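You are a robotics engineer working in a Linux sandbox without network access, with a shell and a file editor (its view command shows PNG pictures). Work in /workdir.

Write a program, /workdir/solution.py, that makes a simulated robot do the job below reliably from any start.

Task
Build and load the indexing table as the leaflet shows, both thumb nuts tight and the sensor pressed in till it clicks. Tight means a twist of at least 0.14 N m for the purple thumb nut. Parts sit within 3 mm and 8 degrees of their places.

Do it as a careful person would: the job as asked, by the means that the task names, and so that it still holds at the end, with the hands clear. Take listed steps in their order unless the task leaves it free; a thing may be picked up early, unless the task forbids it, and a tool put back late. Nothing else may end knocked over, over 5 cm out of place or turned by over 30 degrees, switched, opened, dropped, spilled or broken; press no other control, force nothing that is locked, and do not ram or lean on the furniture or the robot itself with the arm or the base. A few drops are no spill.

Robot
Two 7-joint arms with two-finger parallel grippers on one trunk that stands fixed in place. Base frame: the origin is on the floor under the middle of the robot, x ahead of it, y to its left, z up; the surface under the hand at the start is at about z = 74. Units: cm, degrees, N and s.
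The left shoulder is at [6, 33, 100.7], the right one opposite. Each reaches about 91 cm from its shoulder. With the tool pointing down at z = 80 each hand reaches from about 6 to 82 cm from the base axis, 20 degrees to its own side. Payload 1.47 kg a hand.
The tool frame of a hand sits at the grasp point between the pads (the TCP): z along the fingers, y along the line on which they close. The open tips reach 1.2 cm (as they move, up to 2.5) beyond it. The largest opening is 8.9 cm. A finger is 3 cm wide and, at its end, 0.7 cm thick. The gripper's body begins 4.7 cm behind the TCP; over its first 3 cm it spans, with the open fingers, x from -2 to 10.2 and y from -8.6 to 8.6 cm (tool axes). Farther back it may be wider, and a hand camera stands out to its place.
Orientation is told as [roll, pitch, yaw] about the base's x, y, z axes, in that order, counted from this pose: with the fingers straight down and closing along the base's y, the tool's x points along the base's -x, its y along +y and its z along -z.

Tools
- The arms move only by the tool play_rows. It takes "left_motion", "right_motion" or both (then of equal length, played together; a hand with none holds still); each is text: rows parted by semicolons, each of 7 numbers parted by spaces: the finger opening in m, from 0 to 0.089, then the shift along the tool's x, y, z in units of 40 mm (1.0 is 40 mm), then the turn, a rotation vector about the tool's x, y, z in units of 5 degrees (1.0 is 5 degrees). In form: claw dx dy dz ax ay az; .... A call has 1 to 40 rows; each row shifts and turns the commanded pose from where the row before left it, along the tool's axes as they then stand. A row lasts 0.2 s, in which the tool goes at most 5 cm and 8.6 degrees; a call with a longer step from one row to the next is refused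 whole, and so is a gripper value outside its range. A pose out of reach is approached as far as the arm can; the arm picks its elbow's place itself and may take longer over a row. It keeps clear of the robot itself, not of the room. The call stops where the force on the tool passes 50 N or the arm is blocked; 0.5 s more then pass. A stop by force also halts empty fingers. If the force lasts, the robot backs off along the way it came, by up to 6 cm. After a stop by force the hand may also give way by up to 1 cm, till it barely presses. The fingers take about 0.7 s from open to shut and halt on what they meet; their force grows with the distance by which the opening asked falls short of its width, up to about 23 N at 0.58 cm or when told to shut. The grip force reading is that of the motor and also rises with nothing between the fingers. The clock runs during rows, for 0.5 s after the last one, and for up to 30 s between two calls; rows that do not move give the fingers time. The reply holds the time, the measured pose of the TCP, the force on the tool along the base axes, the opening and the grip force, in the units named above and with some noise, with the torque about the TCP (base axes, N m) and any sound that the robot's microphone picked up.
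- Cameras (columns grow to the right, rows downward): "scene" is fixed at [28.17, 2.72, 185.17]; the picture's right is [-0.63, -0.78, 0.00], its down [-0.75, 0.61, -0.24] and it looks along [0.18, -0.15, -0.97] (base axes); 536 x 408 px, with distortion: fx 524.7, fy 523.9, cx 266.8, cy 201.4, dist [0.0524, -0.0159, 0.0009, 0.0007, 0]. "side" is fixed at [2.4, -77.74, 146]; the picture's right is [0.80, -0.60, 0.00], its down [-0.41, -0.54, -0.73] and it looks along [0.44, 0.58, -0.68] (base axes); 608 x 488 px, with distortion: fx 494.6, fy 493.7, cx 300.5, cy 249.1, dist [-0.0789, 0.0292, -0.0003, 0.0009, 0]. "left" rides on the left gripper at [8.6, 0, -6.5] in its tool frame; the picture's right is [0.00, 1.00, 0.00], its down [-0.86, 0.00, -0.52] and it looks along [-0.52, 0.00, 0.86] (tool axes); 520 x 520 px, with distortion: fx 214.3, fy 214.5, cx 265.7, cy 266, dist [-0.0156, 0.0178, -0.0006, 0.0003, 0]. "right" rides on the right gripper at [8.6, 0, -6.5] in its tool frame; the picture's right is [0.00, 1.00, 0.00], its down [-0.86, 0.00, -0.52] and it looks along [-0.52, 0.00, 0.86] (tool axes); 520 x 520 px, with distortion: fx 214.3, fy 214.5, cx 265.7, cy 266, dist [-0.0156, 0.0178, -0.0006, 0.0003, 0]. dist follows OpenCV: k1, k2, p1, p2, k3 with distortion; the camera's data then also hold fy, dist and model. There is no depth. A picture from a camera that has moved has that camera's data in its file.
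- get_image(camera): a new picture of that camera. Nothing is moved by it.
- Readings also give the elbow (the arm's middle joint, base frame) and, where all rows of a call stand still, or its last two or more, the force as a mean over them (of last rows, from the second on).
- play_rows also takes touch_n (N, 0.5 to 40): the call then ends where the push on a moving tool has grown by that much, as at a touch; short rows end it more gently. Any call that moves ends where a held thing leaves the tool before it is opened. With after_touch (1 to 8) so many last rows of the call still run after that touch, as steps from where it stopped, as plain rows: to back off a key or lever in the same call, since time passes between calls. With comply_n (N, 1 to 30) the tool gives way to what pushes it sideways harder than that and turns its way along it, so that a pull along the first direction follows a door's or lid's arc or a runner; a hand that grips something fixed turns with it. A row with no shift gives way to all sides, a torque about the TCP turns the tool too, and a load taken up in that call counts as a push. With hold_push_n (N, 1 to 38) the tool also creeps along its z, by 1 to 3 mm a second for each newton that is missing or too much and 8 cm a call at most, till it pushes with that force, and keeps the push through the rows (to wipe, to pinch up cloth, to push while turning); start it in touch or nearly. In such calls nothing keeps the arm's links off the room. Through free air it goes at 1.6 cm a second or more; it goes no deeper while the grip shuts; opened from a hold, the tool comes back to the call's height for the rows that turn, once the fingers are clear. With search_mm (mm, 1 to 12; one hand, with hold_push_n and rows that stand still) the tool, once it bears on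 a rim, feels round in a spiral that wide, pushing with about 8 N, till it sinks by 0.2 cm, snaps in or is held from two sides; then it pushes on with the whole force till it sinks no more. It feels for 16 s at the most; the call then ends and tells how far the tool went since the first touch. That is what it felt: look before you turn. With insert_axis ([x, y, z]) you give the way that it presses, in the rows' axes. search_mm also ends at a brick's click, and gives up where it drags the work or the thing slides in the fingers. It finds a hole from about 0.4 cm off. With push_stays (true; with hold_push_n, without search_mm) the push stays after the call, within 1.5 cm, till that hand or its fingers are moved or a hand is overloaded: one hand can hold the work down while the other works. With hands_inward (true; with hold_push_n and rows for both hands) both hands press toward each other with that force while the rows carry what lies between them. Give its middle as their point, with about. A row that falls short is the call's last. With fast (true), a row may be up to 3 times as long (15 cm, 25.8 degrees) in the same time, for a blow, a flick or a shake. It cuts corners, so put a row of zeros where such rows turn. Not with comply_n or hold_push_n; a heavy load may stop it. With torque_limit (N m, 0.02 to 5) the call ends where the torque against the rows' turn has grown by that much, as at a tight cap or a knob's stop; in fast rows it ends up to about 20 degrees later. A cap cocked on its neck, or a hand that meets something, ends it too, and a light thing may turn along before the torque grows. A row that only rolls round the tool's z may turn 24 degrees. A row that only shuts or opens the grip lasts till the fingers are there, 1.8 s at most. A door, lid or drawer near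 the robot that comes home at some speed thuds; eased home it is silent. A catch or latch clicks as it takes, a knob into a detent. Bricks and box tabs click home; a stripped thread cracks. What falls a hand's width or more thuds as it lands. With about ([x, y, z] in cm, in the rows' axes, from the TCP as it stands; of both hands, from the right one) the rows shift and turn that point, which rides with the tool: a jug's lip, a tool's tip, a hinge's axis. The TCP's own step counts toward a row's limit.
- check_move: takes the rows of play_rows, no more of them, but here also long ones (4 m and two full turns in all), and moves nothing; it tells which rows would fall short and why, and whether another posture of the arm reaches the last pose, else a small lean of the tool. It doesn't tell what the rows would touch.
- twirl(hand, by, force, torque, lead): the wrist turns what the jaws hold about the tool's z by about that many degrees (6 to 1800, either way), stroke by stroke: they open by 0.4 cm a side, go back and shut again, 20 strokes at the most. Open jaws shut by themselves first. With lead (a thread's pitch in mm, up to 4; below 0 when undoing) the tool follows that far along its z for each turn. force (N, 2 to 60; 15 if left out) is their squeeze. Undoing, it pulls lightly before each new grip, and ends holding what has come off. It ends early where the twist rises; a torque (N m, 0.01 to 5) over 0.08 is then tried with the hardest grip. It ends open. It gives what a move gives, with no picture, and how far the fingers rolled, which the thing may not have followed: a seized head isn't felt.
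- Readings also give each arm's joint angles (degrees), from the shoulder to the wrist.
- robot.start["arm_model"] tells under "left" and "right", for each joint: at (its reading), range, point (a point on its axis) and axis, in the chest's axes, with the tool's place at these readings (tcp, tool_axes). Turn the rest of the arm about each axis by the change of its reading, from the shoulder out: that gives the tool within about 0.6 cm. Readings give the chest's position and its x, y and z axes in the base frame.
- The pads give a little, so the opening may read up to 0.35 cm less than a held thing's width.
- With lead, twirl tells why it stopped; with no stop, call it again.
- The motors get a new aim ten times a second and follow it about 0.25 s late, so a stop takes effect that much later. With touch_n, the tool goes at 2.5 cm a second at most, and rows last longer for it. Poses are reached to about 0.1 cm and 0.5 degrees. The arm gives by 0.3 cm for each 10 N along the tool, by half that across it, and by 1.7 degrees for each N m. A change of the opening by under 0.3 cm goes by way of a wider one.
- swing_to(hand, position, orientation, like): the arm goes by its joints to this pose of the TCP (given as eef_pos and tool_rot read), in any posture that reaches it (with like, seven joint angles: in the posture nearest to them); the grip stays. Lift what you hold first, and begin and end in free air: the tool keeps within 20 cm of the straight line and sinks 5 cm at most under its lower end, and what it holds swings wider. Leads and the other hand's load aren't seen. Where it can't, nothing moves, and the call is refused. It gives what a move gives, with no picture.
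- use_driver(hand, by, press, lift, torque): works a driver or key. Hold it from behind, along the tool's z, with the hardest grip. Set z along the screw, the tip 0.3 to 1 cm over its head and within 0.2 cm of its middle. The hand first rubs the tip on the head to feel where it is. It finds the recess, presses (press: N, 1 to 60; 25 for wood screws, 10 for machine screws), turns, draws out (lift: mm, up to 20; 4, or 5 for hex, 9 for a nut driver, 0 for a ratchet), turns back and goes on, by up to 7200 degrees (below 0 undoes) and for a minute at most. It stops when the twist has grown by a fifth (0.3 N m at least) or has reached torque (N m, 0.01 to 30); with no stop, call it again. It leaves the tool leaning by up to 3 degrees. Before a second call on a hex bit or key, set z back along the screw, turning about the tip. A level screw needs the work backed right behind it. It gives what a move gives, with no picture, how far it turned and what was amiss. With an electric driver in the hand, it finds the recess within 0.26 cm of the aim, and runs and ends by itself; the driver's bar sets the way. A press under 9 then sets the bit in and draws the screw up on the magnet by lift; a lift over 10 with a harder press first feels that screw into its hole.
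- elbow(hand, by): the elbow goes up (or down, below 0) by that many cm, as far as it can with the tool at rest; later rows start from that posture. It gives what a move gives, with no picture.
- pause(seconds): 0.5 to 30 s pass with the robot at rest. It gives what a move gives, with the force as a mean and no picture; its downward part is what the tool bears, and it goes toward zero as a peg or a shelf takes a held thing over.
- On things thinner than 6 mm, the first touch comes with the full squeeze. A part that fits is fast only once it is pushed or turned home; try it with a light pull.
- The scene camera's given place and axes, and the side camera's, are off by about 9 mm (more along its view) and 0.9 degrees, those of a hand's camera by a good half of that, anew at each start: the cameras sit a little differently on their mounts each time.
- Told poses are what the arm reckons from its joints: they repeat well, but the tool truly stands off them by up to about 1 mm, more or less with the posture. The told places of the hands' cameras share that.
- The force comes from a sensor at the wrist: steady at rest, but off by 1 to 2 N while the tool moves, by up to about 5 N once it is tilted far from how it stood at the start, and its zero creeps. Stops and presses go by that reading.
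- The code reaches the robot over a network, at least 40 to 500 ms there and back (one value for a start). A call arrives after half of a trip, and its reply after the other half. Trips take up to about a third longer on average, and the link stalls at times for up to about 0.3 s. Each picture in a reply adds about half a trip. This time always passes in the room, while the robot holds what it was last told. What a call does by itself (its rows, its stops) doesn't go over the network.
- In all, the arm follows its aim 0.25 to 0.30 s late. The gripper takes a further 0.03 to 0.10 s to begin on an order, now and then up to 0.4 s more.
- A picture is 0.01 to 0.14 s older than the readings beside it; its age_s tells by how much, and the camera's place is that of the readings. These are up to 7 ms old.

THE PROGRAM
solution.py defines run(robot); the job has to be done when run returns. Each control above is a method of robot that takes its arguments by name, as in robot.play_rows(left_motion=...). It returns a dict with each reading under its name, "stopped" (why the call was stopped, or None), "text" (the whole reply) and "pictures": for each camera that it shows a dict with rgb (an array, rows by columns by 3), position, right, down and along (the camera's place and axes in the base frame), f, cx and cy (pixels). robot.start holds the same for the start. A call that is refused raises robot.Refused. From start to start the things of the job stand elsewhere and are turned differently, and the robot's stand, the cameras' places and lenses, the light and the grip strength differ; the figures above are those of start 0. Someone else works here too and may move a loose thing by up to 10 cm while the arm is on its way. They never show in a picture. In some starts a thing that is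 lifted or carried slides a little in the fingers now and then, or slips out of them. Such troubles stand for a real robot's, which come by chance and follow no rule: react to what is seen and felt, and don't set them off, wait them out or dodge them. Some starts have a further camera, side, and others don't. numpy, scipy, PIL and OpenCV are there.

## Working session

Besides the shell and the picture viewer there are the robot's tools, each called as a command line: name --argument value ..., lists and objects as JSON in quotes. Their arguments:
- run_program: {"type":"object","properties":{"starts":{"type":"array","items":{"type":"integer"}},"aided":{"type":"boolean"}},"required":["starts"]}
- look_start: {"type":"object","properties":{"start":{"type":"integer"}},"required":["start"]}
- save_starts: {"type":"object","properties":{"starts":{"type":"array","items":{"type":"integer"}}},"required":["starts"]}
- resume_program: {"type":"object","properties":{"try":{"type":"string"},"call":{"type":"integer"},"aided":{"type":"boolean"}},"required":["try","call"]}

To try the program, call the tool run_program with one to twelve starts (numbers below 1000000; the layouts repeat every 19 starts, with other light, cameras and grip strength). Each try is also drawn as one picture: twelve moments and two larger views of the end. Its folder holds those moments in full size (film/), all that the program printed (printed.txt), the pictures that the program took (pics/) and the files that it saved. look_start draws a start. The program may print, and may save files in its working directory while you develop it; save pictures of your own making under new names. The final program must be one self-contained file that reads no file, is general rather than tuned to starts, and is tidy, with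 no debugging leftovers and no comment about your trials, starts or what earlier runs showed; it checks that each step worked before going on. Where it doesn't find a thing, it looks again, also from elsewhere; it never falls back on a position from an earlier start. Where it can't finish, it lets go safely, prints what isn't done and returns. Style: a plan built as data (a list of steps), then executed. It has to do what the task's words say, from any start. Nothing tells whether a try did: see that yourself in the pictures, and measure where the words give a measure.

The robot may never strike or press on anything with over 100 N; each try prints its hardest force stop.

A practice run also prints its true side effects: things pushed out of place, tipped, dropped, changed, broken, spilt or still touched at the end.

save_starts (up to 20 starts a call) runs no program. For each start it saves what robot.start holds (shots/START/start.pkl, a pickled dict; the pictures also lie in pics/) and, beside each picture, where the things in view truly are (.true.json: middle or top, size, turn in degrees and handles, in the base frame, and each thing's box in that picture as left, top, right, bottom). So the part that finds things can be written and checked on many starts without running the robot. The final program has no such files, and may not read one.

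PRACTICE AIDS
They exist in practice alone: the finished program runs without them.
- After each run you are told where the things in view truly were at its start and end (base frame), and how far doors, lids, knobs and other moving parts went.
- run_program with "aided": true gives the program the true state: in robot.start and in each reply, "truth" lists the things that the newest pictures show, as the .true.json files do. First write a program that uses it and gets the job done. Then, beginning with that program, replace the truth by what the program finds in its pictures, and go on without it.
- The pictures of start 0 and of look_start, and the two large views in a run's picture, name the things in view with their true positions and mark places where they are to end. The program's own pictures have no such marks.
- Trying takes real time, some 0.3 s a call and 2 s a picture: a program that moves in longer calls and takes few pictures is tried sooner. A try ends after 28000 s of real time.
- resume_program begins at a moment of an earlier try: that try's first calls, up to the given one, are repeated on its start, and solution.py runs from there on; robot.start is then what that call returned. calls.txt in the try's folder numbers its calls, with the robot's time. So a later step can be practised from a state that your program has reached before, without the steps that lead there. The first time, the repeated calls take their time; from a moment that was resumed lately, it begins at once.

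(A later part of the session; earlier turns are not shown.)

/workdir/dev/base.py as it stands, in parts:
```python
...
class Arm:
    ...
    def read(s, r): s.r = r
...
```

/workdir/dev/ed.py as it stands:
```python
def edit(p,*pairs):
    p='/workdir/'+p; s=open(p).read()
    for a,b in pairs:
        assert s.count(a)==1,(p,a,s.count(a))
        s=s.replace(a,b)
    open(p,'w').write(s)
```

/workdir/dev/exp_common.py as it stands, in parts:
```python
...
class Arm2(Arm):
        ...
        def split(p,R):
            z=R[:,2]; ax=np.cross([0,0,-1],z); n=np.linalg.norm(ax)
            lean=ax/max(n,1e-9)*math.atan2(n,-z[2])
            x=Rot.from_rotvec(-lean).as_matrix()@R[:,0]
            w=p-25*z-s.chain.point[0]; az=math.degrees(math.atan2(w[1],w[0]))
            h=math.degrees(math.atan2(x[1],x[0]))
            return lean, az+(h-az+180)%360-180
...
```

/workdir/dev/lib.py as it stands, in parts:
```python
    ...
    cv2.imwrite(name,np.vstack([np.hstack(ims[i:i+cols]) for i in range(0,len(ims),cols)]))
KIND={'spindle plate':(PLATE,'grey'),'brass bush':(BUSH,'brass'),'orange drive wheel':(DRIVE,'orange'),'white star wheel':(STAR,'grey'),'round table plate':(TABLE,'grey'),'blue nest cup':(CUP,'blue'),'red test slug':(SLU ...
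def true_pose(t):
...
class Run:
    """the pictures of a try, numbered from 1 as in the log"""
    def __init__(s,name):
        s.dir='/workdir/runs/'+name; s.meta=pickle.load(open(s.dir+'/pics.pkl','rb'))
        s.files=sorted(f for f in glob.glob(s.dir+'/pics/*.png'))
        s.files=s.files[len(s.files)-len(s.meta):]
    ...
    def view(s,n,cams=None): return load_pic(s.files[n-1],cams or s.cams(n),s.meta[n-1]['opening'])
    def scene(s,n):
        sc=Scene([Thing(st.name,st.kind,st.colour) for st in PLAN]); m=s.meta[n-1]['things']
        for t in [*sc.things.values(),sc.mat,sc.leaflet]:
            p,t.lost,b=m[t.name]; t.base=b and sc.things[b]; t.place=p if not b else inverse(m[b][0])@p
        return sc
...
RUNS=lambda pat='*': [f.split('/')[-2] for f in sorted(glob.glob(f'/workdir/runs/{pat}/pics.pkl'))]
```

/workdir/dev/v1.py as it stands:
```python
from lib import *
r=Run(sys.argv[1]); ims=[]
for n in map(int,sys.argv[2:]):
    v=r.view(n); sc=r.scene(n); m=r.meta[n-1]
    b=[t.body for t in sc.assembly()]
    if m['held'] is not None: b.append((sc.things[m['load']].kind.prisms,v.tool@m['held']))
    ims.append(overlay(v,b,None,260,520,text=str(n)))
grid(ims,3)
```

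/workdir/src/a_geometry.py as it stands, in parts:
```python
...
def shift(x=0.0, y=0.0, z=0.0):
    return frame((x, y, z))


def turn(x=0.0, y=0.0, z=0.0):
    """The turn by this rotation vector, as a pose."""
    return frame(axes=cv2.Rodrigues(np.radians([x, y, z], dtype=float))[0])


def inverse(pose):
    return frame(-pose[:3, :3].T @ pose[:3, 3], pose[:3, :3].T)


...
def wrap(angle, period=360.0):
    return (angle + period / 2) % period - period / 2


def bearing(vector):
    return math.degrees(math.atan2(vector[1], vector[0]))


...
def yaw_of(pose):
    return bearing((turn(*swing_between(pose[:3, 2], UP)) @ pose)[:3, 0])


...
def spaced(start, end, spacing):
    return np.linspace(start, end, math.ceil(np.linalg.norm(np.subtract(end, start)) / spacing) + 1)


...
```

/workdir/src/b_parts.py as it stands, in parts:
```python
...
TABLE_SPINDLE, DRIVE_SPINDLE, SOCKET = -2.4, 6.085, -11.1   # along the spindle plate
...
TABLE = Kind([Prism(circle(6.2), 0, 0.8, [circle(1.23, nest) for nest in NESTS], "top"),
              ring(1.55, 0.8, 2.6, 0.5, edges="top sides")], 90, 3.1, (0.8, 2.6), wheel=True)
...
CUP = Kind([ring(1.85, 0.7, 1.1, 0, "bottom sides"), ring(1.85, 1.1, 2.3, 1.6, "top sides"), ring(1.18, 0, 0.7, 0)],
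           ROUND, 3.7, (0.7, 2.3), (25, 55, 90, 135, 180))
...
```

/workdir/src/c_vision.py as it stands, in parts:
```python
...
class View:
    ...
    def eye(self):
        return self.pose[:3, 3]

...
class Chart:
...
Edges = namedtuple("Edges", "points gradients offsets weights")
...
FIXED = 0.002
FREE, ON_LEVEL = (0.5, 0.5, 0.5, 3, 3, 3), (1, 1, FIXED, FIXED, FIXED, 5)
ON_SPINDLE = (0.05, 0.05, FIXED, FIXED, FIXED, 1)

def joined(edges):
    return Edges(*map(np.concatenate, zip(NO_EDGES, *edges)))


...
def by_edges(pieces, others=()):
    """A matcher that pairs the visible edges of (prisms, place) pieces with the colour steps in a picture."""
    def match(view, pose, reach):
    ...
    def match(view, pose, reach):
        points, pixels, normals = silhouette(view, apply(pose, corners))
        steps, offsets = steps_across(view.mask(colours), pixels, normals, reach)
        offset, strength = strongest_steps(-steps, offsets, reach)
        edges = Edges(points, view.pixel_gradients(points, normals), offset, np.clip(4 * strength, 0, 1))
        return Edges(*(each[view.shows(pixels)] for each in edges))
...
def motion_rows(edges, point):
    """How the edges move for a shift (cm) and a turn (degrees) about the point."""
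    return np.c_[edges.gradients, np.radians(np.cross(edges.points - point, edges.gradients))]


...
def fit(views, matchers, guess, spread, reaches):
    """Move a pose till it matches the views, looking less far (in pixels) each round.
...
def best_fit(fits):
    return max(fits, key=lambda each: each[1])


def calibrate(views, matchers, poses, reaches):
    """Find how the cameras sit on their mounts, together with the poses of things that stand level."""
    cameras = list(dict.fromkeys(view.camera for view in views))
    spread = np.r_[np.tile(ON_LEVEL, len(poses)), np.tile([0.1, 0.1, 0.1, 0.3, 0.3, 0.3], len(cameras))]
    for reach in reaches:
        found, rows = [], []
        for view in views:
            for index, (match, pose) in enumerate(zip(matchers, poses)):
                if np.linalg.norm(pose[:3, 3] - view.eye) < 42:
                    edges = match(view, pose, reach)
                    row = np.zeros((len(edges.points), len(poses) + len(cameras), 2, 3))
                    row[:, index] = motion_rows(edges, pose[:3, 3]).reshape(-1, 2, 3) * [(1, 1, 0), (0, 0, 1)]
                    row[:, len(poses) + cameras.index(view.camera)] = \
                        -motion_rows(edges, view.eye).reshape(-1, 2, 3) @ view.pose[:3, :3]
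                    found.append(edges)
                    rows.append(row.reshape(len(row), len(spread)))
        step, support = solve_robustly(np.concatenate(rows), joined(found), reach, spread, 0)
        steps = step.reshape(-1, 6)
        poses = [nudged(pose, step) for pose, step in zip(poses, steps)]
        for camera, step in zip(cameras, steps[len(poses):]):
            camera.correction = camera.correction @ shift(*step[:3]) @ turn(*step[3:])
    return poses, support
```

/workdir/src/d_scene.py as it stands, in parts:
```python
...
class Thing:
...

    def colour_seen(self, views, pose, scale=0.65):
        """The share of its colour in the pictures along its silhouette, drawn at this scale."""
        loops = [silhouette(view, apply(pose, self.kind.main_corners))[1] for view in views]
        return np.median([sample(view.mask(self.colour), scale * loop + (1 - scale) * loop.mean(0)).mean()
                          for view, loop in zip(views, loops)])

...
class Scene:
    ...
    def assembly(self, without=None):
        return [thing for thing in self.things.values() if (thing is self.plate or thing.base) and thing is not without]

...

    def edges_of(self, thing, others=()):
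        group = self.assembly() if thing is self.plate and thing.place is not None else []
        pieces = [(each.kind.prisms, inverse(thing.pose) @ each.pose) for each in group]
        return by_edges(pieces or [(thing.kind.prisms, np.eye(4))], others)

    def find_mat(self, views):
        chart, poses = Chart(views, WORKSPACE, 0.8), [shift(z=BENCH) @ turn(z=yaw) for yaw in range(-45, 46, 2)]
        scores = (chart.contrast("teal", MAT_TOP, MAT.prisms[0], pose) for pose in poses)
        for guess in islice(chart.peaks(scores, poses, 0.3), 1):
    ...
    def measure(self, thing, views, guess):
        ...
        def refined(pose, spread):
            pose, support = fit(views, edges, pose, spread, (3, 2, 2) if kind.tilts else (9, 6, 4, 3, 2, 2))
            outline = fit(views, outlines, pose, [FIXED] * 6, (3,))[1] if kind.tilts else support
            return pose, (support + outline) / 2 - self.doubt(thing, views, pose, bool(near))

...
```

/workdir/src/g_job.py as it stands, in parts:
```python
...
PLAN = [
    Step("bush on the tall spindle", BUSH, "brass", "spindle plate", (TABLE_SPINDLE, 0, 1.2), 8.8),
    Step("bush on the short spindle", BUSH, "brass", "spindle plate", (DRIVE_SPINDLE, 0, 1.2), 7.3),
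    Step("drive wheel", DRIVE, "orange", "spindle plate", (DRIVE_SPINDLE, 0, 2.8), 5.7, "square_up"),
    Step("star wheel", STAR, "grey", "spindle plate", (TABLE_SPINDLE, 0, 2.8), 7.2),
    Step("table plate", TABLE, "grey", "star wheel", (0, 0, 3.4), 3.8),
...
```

View /tmp/a.png

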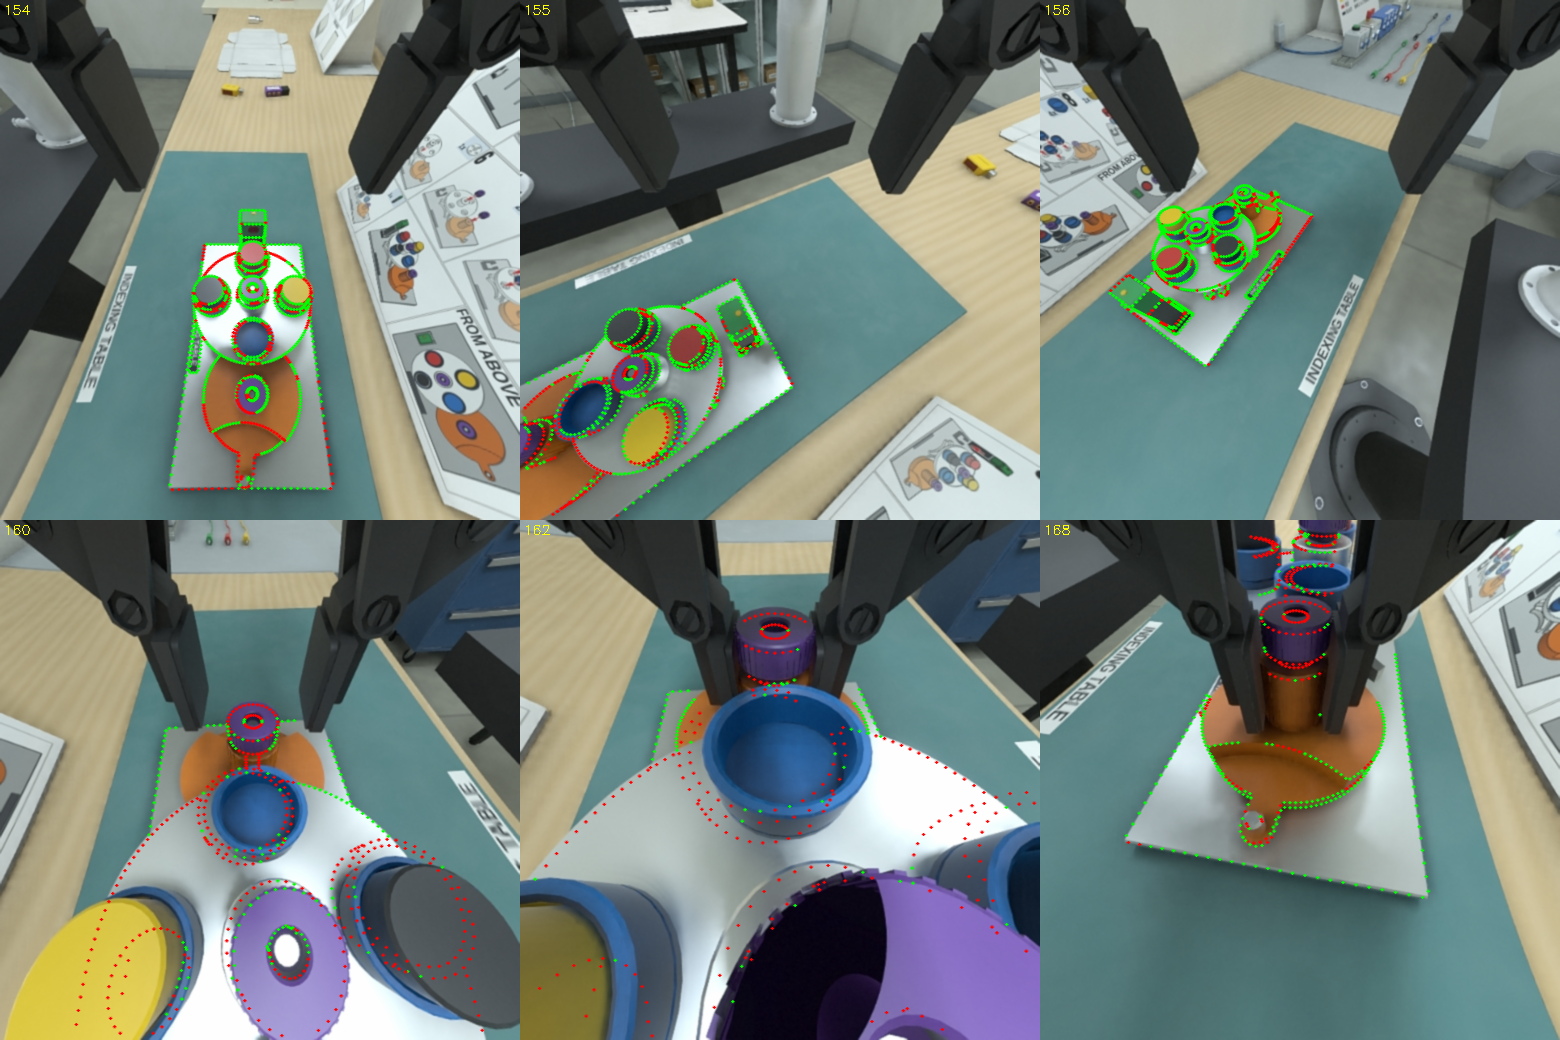

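```bash
cd /workdir && cp -r src old/src_v2 && cd dev && cat > e1.py <<'E'
from ed import edit
edit('/workdir/src/c_vision.py',
('''def calibrate(views''','''def turn_seen(views, match, pose, span):
    """By how many degrees, within the span, a wheel is turned from this pose; None if the pictures do not tell."""
    def off_centre(view, each, reach):
        edges = match(view, each, reach)
        telling = np.abs(motion_rows(edges, each[:3, 3])[:, 5]) > np.radians(2 * np.linalg.norm(edges.gradients, axis=1))
        return Edges(*(part[telling] for part in edges))

    poses = (fit(views, [match], pose @ turn(z=angle), ON_SPINDLE, (4, 3, 2))[0] for angle in spaced(-span, span, 2.5))
    best, support = best_fit(fit(views, [off_centre], each, AT_REST, (2,)) for each in poses)
    turn_seen.support = support #DEBUG
    return yaw_of(inverse(pose) @ best) if support > 0.45 else None


def calibrate(views'''),
('''ON_SPINDLE = (0.05, 0.05, FIXED, FIXED, FIXED, 1)''','''ON_SPINDLE, AT_REST = (0.05, 0.05, FIXED, FIXED, FIXED, 1), (FIXED,) * 6'''))
edit('/workdir/src/d_scene.py',
('[FIXED] * 6','AT_REST'),
('''    def edges_of(self, thing, others=()):
        group = self.assembly() if thing is self.plate and thing.place is not None else []
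        pieces = [(each.kind.prisms, inverse(thing.pose) @ each.pose) for each in group]
        return by_edges(pieces or [(thing.kind.prisms, np.eye(4))], others)
''','''    def edges_of(self, thing, others=()):
        return by_edges([(thing.kind.prisms, np.eye(4))], others)

    def edges_from(self, thing, others):
        """A matcher for a part of the assembly together with all that is mounted on it."""
        return by_edges([(each.kind.prisms, inverse(thing.pose) @ each.pose) for each in self.assembly() if each.rests_on(thing)],
                        [*others, *(each.body for each in self.assembly() if not each.rests_on(thing))])
'''),
('''    def colour_seen(self''','''    def rests_on(self, other):
        return self is other or self.base is not None and self.base.rests_on(other)

    def colour_seen(self'''))
E
cat ed.py; python e1.py; grep -n "def spaced" -A8 ../src/a_geometry.py; grep -n "edges_of" ../src/*.py
cat > t3.py <<'E'
from lib import *
for name in RUNS(sys.argv[2])[int(sys.argv[1])::2]:
    r=Run(name); out={}; t0=time.time(); cnt=0
    for i,m in enumerate(r.meta):
        n=i+1
        if m['tag'] not in('bring','square_up','attempt') or n>175: continue
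        sc=r.scene(n); v=r.view(n); st=[s for s in PLAN if s.name==m['step']][0]
        load=[(sc.things[m['load']].kind.prisms,v.tool@m['held'])] if m['held'] is not None else []
        if m['tag']=='attempt':
            t=sc.things[st.name]; t.base,t.place=sc.things[st.onto],shift(*st.place)
        pose,s=fit([v],[sc.edges_from(sc.plate,load)],sc.plate.pose,ON_LEVEL,(6,4,3,2,2)); sc.plate.place=pose
        for w in ('drive wheel','table plate'):
            w=sc.things[w]
            if w.base is None: continue
            a=turn_seen([v],sc.edges_from(w,load),w.pose,10); cnt+=1
            y=wrap(yaw_of(inverse(sc.plate.pose)@w.pose),w.kind.period)
            txt=f"{m['tag'][0]}{n}:"+('--' if a is None else f'{y+a:.1f}')+f'/{turn_seen.support*10:.0f}'
            if m['tag']=='square_up' and st.kind is CUP and w.kind is TABLE:
                p=(inverse(sc.plate.pose)@v.tool@m['held'])[:3,3]-(TABLE_SPINDLE,0,0)
                txt+=f'({wrap(bearing(p),90):.1f})'
            out.setdefault(w.name,[]).append(txt if w.kind is TABLE else txt.split(':')[1])
    print(name,round((time.time()-t0)/cnt,2))
    for k,o in out.items(): print('  ',k[0],' '.join(o))
E
(python t3.py 0 '018*[3467]' > /tmp/o0 & python t3.py 1 '018*[3467]' > /tmp/o1; wait; cat /tmp/o0 /tmp/o1)
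```

```text
def edit(p,*pairs):
    p='/workdir/'+p; s=open(p).read()
    for a,b in pairs:
        assert s.count(a)==1,(p,a,s.count(a))
        s=s.replace(a,b)
    open(p,'w').write(s)
96:def spaced(start, end, spacing):
97-    return np.linspace(start, end, math.ceil(np.linalg.norm(np.subtract(end, start)) / spacing) + 1)
98-
99-
100-def lattice(*axes):
101-    return np.stack(np.meshgrid(*axes, indexing="ij"), -1).reshape(-1, len(axes))
102-
103-
104-class Box:
../src/d_scene.py:86:    def edges_of(self, thing, others=()):
../src/d_scene.py:95:            self.mat.place, _ = fit(views, [self.edges_of(self.mat)], guess, ON_LEVEL, (8, 5, 3, 2))
../src/d_scene.py:103:        fits = [fit(views, [self.edges_of(self.leaflet)], shift(z=BENCH) @ guess @ turn(y=-LEAFLET_SLOPE),
../src/d_scene.py:144:        outlines, edges = thing.outlines(), [self.edges_of(thing, near)]
../src/d_scene.py:220:        edges = [self.edges_of(self.plate)]
../src/d_scene.py:230:        poses, _ = calibrate(views, [self.edges_of(thing) for thing in level], [thing.pose for thing in level], (3, 2, 2, 2))
../src/g_job.py:156:        guess, edges = view.tool @ self.held, [self.scene.edges_of(thing, [each.body for each in self.scene.assembly()])]
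../src/g_job.py:172:        pose, support = fit(views, [scene.edges_of(scene.plate, load)], scene.plate.pose, ON_LEVEL, (6, 4, 3, 2, 2))
../src/g_job.py:181:                edges = scene.edges_of(wheel, load + [other.body for other in scene.assembly(wheel)])
../src/g_job.py:201:        edges = self.scene.edges_of(thing, [other.body for other in self.scene.assembly(thing)])
../src/g_job.py:214:        edges = [self.scene.edges_of(thing, [other.body for other in self.scene.known(thing)])]Traceback (most recent call last):
  File "/workdir/dev/e1.py", line 2, in <module>
    edit('/workdir/src/c_vision.py',
    ~~~~^^^^^^^^^^^^^^^^^^^^^^^^^^^^
    ('''def calibrate(views''','''def turn_seen(views, match, pose, span):
    ^^^^^^^^^^^^^^^^^^^^^^^^^^^^^^^^^^^^^^^^^^^^^^^^^^^^^^^^^^^^^^^^^^^^^^
    ...<12 lines>...
    def calibrate(views'''),
    ^^^^^^^^^^^^^^^^^^^^^^^^
    ('''ON_SPINDLE = (0.05, 0.05, FIXED, FIXED, FIXED, 1)''','''ON_SPINDLE, AT_REST = (0.05, 0.05, FIXED, FIXED, FIXED, 1), (FIXED,) * 6'''))
    ^^^^^^^^^^^^^^^^^^^^^^^^^^^^^^^^^^^^^^^^^^^^^^^^^^^^^^^^^^^^^^^^^^^^^^^^^^^^^^^^^^^^^^^^^^^^^^^^^^^^^^^^^^^^^^^^^^^^^^^^^^^^^^^^^^^^^^^^^
  File "/workdir/dev/ed.py", line 2, in edit
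    p='/workdir/'+p; s=open(p).read()
                       ~~~~^^^
FileNotFoundError: [Errno 2] No such file or directory: '/workdir//workdir/src/c_vision.py'
Traceback (most recent call last):
  File "/workdir/dev/t3.py", line 11, in <module>
    pose,s=fit([v],[sc.edges_from(sc.plate,load)],sc.plate.pose,ON_LEVEL,(6,4,3,2,2)); sc.plate.place=pose
                    ^^^^^^^^^^^^^
AttributeError: 'Scene' object has no attribute 'edges_from'. Did you mean: 'edges_of'?
Traceback (most recent call last):
  File "/workdir/dev/t3.py", line 11, in <module>
    pose,s=fit([v],[sc.edges_from(sc.plate,load)],sc.plate.pose,ON_LEVEL,(6,4,3,2,2)); sc.plate.place=pose
                    ^^^^^^^^^^^^^
AttributeError: 'Scene' object has no attribute 'edges_from'. Did you mean: 'edges_of'?
```

```bash
cd /workdir/dev && sed -i "s#'/workdir/src#'src#" e1.py && python e1.py && (python t3.py 0 '018*[3467]' > /tmp/o0 & python t3.py 1 '018*[3467]' > /tmp/o1; wait; cat /tmp/o0 /tmp/o1)
```

```text
018_start23 0.27
   d 0.1/9 -0.0/9 0.4/9 0.3/7 0.4/7 0.4/9 0.5/8 0.2/8 0.8/8 --/0 --/0 --/0 0.3/8 0.5/7 0.3/8 0.5/7 1.1/7 1.1/7 0.7/8 --/0 --/0 0.4/6 --/0 --/0 0.8/7 1.0/8 0.1/8 0.5/8 0.2/8 --/0 --/0
   t a52:0.6/9 b58:0.5/8 a63:0.6/9 b69:0.6/9 a74:0.9/9 b80:0.9/8 s81:--/4(0.9) a82:0.7/7 b88:0.8/7 s89:-1.4/6(1.7) a90:0.4/7 b96:0.5/7 s97:-0.1/5(-0.4) s98:0.8/5(0.8) a99:0.9/7 b112:0.4/6 s113:0.7/5(0.9) a114:1.1/7 b125:1.4/6 a126:1.3/6 b132:1.5/7 a133:0.3/7 b139:0.4/6 s140:0.7/7 a141:0.8/7 b147:0.1/5 a148:0.2/5
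018_start33 0.27
   d -5.0/9 -4.8/8 -4.6/8 -4.7/10 -4.5/10 -4.8/8 -4.7/9 -5.3/8 -4.8/9 --/0 --/0 5.1/6 -4.6/8 -4.9/7 -5.6/9 -5.7/9 --/0 -4.0/6 -3.8/6 -6.3/8 --/0 --/0 -5.8/6 --/0 --/0 -5.2/8 -5.3/8 -5.6/8 -5.6/8 -5.8/8 --/0 --/0 -0.0/8
   t a61:0.3/9 b67:0.0/8 a72:0.2/9 b78:0.1/8 a84:0.1/10 b90:-0.0/8 s91:--/0(-0.9) a92:-0.5/8 b98:0.1/9 s100:--/0(-1.8) a101:-4.0/8 b107:-3.9/6 s108:-3.5/5(-3.5) s109:-0.3/5(0.3) s110:--/4(1.5) a111:1.3/6 b117:0.3/6 s118:--/4(0.6) a119:1.8/7 b125:1.2/8 a126:1.0/7 b132:1.6/7 a133:1.2/6 b139:0.6/7 s140:0.7/7 a141:0.5/6 b152:0.3/6 a153:1.0/6 s162:--/3 s168:3.6/6 s169:3.2/7 a170:1.4/8
018_start36 0.3
   d --/2 --/1 --/2 --/2 --/1 --/1 --/1 --/1 --/2 --/0 --/0 --/0 --/2 --/3 --/2 --/2 --/3 --/3 --/1 --/1 --/1 --/0 --/0 --/3 --/3 --/1 --/2 --/2 --/0 --/0 -0.1/7
   t a54:-0.2/9 b60:-0.4/9 a65:-0.5/8 b71:-0.3/9 a76:-0.4/10 b82:-0.3/7 s83:0.7/7(-0.0) a84:-0.0/8 b90:-0.1/7 s91:--/4(1.1) a92:0.0/7 b98:0.8/7 s99:0.7/7(-0.4) a100:0.4/8 b106:0.3/8 s107:0.8/6(0.8) a108:0.6/6 b114:0.3/6 a115:0.1/6 b121:0.4/7 a122:-0.1/6 b128:-0.3/6 s129:-0.2/6 a130:-0.2/6 b141:1.1/6 a142:0.0/7 s151:--/4 s152:-0.2/5 a153:-0.1/6
018_start27 0.22
   d -1.7/7 -1.4/5 -1.7/6 --/4 --/4 --/4 -0.7/7 --/0 -1.9/9 --/1 --/0 -1.0/7 --/1 -0.2/7 --/0 0.5/7 --/0 --/0 -2.4/5 --/0 --/0 --/0 --/0 --/0 0.4/8 0.3/7 0.5/7 --/0 --/0 --/0 --/0 0.4/5 --/0 --/0 -0.1/7 -0.2/7 0.1/7 --/0 --/0 0.6/7 0.1/8 -0.1/7 --/0 --/0 -0.2/7 -0.4/10 --/0 --/0 --/0
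   t a51:--/2 b57:--/2 a62:--/2 b75:--/0 a80:--/2 b86:--/1 s87:--/0(19.2) a88:--/0 b99:--/2 s100:--/3(-44.0) s101:0.5/7(37.3) a102:--/2 b108:--/2 s109:--/2(-22.8) a110:--/1 b116:--/0 s117:--/0(15.2) s118:--/4(-6.2) s119:--/2(-6.2) a120:--/0 b126:--/4 s128:--/2(3.5) s129:--/2(3.1) s130:--/0(-12.8) a131:--/0 b137:1.3/7 s139:--/0(-3.4) s140:--/0(-7.6) s141:--/0(1.7) a142:--/0 b148:--/4 s150:--/4(2.2) s151:0.3/5(1.7) s152:--/0(40.8) a153:--/0 b159:-4.3/7 s161:-2.3/5(29.0) s162:-4.1/7(-25.6) s163:--/0(0.4) a164:--/0 b170:3.1/7 s172:2.8/8(32.6) s173:3.2/6(5.6) s174:2.8/6(4.3) a175:3.2/5
018_start34 0.32
   d -0.4/8 --/0 --/0 --/0 -2.0/8 -1.4/8 -1.7/9 -1.9/8 -1.7/9 --/0 --/0 7.5/6 -1.8/7 -1.7/8 -1.8/7 -1.9/8 -2.0/8 -1.2/7 -1.7/6 -1.5/7 -1.5/9 -1.2/9 -1.4/9 -1.6/9 -2.0/9 --/0 --/0 -1.8/8 -2.0/8 -2.0/9 -1.9/7 -1.9/8 -1.8/8 -2.1/8 -2.0/8 -1.8/8 -2.0/8 -2.1/8 -2.3/8 -2.2/8 -1.7/8 -1.7/8 -1.7/7 -1.8/7 -1.7/8
   t a54:1.0/9 b60:0.9/8 a65:1.0/8 b81:0.8/8 a86:0.9/10 b92:1.5/7 s93:--/0(1.3) a94:0.8/9 b100:0.9/9 s101:--/2(1.5) s102:--/2(-0.2) s103:--/1(-0.1) a104:-1.4/8 b110:-0.6/7 s111:-0.6/6(-0.6) a112:-4.6/8 b118:-4.2/8 s119:-3.4/7(-3.3) s120:0.4/6(0.3) s121:1.4/6(2.7) a122:3.5/7 b128:3.4/8 a130:-1.5/7 b136:-1.4/7 a137:-1.5/6 b143:-1.6/7 s144:-2.4/7 s145:-1.5/6 s146:1.2/5 a147:4.0/6 b153:3.9/7 s155:-3.7/6 s156:-2.2/7 s157:0.8/6 a158:3.3/6 b164:3.2/6 s166:-1.7/6 s167:-0.9/7 s168:1.1/7 a169:3.4/6 b175:3.5/6
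018_start43 0.28
   d -2.1/7 --/0 --/0 -1.7/8 -1.6/8 -1.2/8 -1.6/7 -1.1/7 -1.6/7 --/0 --/0 --/0 -1.7/7 --/2 -2.2/7 -2.1/8 -1.7/7 -1.8/7 -1.8/7 -1.6/7 -2.0/9 -2.0/9 -2.1/10 --/0 --/0 -1.2/7 -1.7/8 -2.0/6 -2.0/7 -2.1/7 --/0 --/0
   t a50:-0.3/8 b56:-0.1/8 a61:-0.2/9 b67:0.0/8 a72:-0.2/9 b78:-0.3/8 s79:-1.0/6(0.7) a80:-0.8/8 b86:-0.7/6 s88:--/3(4.2) a89:2.8/7 b95:2.6/8 s96:3.3/6(1.5) s97:1.9/7(0.2) s98:-0.9/6(-2.2) a99:-2.0/7 b108:-1.8/6 s109:-0.6/6(-0.7) a110:-0.4/7 b116:-0.2/7 a117:-0.3/7 b123:-0.6/7 a124:-0.7/6 b130:-0.2/7 s131:0.1/5 a132:-0.1/6 b138:-0.7/6 a140:-0.6/6
```

```bash
cd /workdir/dev && python v1.py 018_start34 110 111 112 && cp /tmp/a.png /tmp/b.png && python v1.py 018_start33 98 100 101 && python -c "
import cv2,numpy as np
cv2.imwrite('/tmp/a.png',np.vstack([cv2.imread('/tmp/b.png'),cv2.imread('/tmp/a.png')]))"; head -3 ../runs/018_start34/calls.txt | cut -c1-200;  awk '$0 ~ / 127[0-9]\.| 1280\./' ../runs/018_start34/calls.txt | cut -c1-330; ls ../runs/018_start27/pics/*.png | wc -l; ls ../runs/018_start27/pics/*.png | sed -n '1,8p;$p'
```

```text
1 3.9 s swing_to
2 9.4 s swing_to
3 9.5 s get_image
363 1270.6 s play_rows
364 1270.8 s get_image
365 1272.5 s play_rows
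366 1276.4 s play_rows
367 1276.6 s get_image
368 1278.1 s play_rows
369 1280.4 s play_rows
370 1280.6 s get_image
371
../runs/018_start27/pics/000_left.png
../runs/018_start27/pics/000_right.png
../runs/018_start27/pics/000_scene.png
../runs/018_start27/pics/000_side.png
../runs/018_start27/pics/004_left.png
../runs/018_start27/pics/006_left.png
../runs/018_start27/pics/009_left.png
../runs/018_start27/pics/013_right.png
../runs/018_start27/pics/999_right.png
```

View /tmp/a.png

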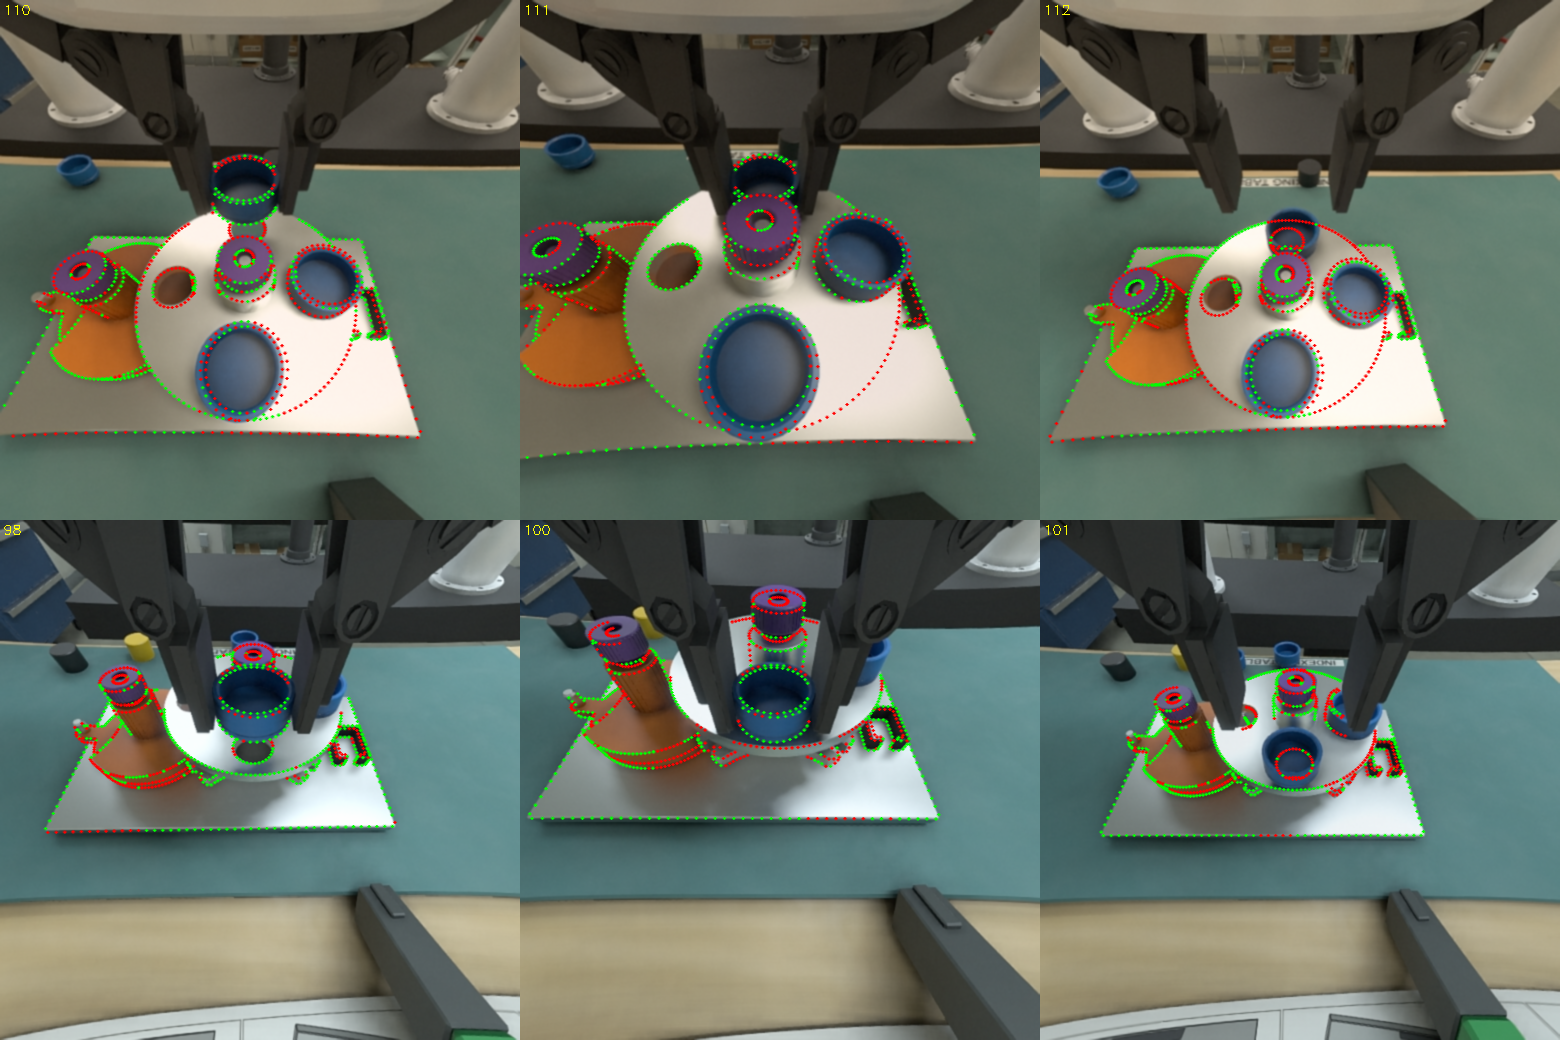

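```bash
cd /workdir && ls runs/018_start34/film; python -c "
import cv2
im=cv2.imread('runs/018_start34/film.png'); print(im.shape)"
```

```text
00_0s.png
01_50s.png
02_137s.png
03_213s.png
04_303s.png
05_487s.png
06_750s.png
07_1147s.png
08_1342s.png
09_1566s.png
10_1957s.png
11_2272s.png
(1000, 1280, 3)
```

View /workdir/runs/018_start34/film.png

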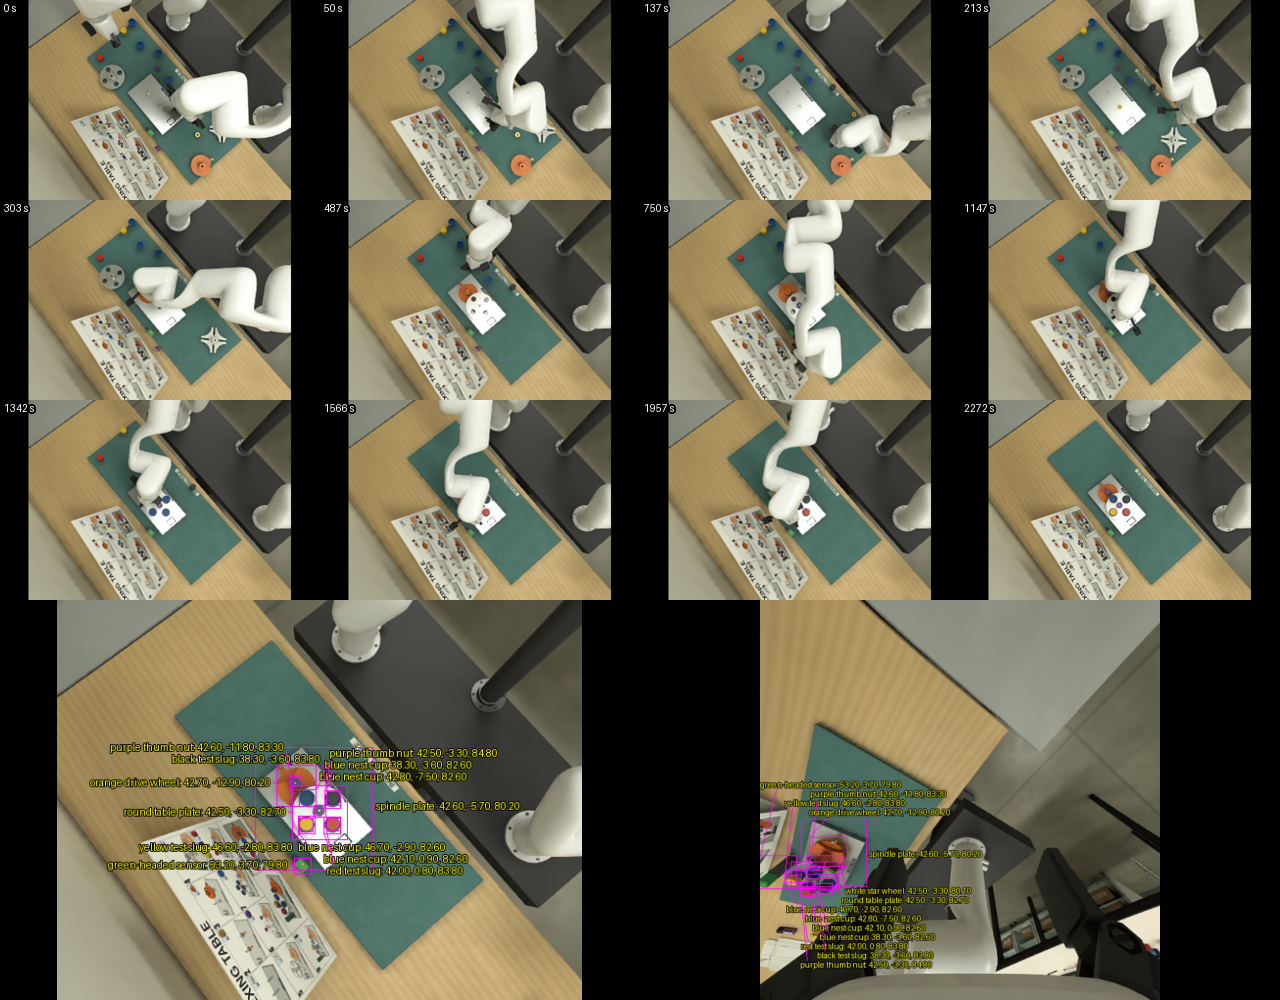

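```bash
cd /workdir/dev && cat > e1.py <<'E'
from ed import edit
s=open('../src/c_vision.py').read()
old=s[s.index('def turn_seen'):s.index('def calibrate(views')]
edit('src/c_vision.py',
(old,'''def turn_seen(views, match, pose, span):
    """By how many degrees, within the span, a wheel is turned from this pose; None if the pictures do not tell."""
    def tried(angle):
        turned, _ = fit(views, [match], pose @ turn(z=angle), ON_SPINDLE, (4, 3, 2))
        edges = joined(match(view, turned, 2) for view in views)
        levers = np.degrees(np.abs(motion_rows(edges, turned[:3, 3])[:, 5])) / np.linalg.norm(edges.gradients, axis=1)
        borne_out = (edges.weights * np.exp(-(edges.offsets / 1.2) ** 2))[levers > 2]
        return turned, borne_out.sum() / (len(borne_out) + 10)

    best, support = best_fit(tried(angle) for angle in spaced(-span, span, 3))
    turn_seen.support = support; turn_seen.tried = tried #DEBUG
    return yaw_of(inverse(pose) @ best) if support > 0.42 else None


'''))
edit('dev/lib.py',("s.files=sorted(f for f in glob.glob(s.dir+'/pics/*.png'))","s.files=sorted(glob.glob(s.dir+'/pics/*.png'),key=lambda f:int(f.split('/')[-1].split('_')[0]))"))
E
python e1.py
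cat > t4.py <<'E'
from lib import *
for name in RUNS(sys.argv[2])[int(sys.argv[1])::2]:
    r=Run(name); out=[]; t0=time.time()
    for i,m in enumerate(r.meta):
        n=i+1
        if m['tag'] not in('bring','attempt') or m['step'] not in ('drive wheel','star wheel','table plate'): continue
        sc=r.scene(n); v=r.view(n); t=sc.things[m['step']]
        pose=v.tool@m['held'] if m['held'] is not None else t.pose
        turn_seen([v],sc.edges_of(t,[o.body for o in sc.assembly(t)]),pose,0.1); p=t.kind.period
        res=[turn_seen.tried(a) for a in spaced(-p/2,p/2,3)]; res=sorted(((s,yaw_of(inverse(pose)@q)) for q,s in res),reverse=True)
        sec=[x for x in res if abs(wrap(x[1]-res[0][1],p))>6][0]
        out.append(f"{t.name[0]}{m['tag'][0]}{n}: {res[0][1]:.1f}/{res[0][0]:.2f} ({sec[0]:.2f})")
    print(name[-2:],round(time.time()-t0),' '.join(out))
E
(python t4.py 0 '01[78]*' > /tmp/o0 & python t4.py 1 '01[78]*' > /tmp/o1; wait; cat /tmp/o0 /tmp/o1)
```

```text
20 5 db41: -0.0/0.63 (0.19) da42: -0.1/0.72 (0.21) sb48: -2.7/0.70 (0.17) sa49: -0.3/0.79 (0.22) tb55: 0.1/0.71 (0.16) ta56: -0.1/0.83 (0.15)
25 5 db35: -0.1/0.51 (0.20) da36: -0.1/0.63 (0.14) sb42: 0.0/0.62 (0.20) sa43: -0.0/0.76 (0.22) tb49: -0.0/0.65 (0.15) ta50: -0.1/0.66 (0.19)
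30 0 
38 4 db34: 0.0/0.73 (0.27) da36: -0.1/0.77 (0.16) sb42: 0.0/0.72 (0.19) sa44: -0.9/0.83 (0.24) tb50: 0.0/0.71 (0.14) ta51: 0.1/0.75 (0.16)
27 4 db35: 163.4/0.20 (0.17) da37: 0.9/0.61 (0.16) sb43: -0.1/0.71 (0.19) sa44: 0.1/0.74 (0.25) tb50: 0.0/0.57 (0.14) ta51: 0.1/0.79 (0.14)
34 4 db34: -0.2/0.54 (0.20) da36: -0.3/0.69 (0.26) sb45: -0.0/0.74 (0.19) sa47: 5.7/0.75 (0.26) tb53: -0.2/0.60 (0.18) ta54: 0.1/0.79 (0.13)
36 8 db36: -0.1/0.46 (0.14) da39: -16.4/0.74 (0.22) sb45: 0.0/0.72 (0.20) sa47: 0.2/0.77 (0.22) tb53: -0.1/0.47 (0.14) ta54: 0.4/0.75 (0.15) da153: -0.0/0.50 (0.18)
48 6 db49: 4.9/0.44 (0.23) da52: 5.6/0.59 (0.20) da60: -0.0/0.68 (0.21) sb66: -3.6/0.75 (0.19) sa68: -2.0/0.79 (0.25) tb74: 0.0/0.79 (0.18) ta75: -0.0/0.77 (0.20)
22 5 db41: 44.9/0.16 (0.16) da43: -0.2/0.67 (0.17) sb49: 0.0/0.77 (0.19) sa51: -0.2/0.82 (0.24) tb57: 0.1/0.59 (0.19) ta58: -0.1/0.78 (0.15)
29 0 
31 6 db40: 0.2/0.22 (0.17) da41: -0.7/0.61 (0.14) sb52: 2.7/0.81 (0.21) sa54: 2.2/0.74 (0.26) tb60: -1.1/0.38 (0.21) ta61: -0.1/0.84 (0.15)
23 4 db34: 0.0/0.52 (0.11) da37: 0.3/0.71 (0.21) sb43: 0.0/0.74 (0.17) sa45: 1.0/0.73 (0.22) tb51: 0.4/0.45 (0.18) ta52: 0.1/0.79 (0.14)
33 6 db44: -4.5/0.53 (0.21) da46: -4.5/0.70 (0.27) sb52: -0.0/0.81 (0.19) sa54: -0.6/0.74 (0.19) tb60: -0.1/0.72 (0.13) ta61: 0.0/0.82 (0.18) da170: -0.2/0.68 (0.27)
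35 4 db53: -53.1/0.12 (0.12) da55: -0.3/0.59 (0.14) sb61: 0.0/0.82 (0.18) sa63: -0.1/0.79 (0.22) tb69: 0.1/0.46 (0.10) ta70: -0.0/0.71 (0.13)
43 4 db34: -2.3/0.25 (0.23) da36: -1.6/0.58 (0.25) sb42: 0.0/0.68 (0.21) sa43: 0.2/0.76 (0.22) tb49: -0.0/0.61 (0.17) ta50: -0.1/0.77 (0.15)
49 4 db36: 0.0/0.60 (0.28) da38: -0.6/0.64 (0.22) sb44: 0.0/0.74 (0.17) sa45: 0.1/0.83 (0.22) tb51: 0.1/0.48 (0.26) ta52: 0.0/0.80 (0.19)
```

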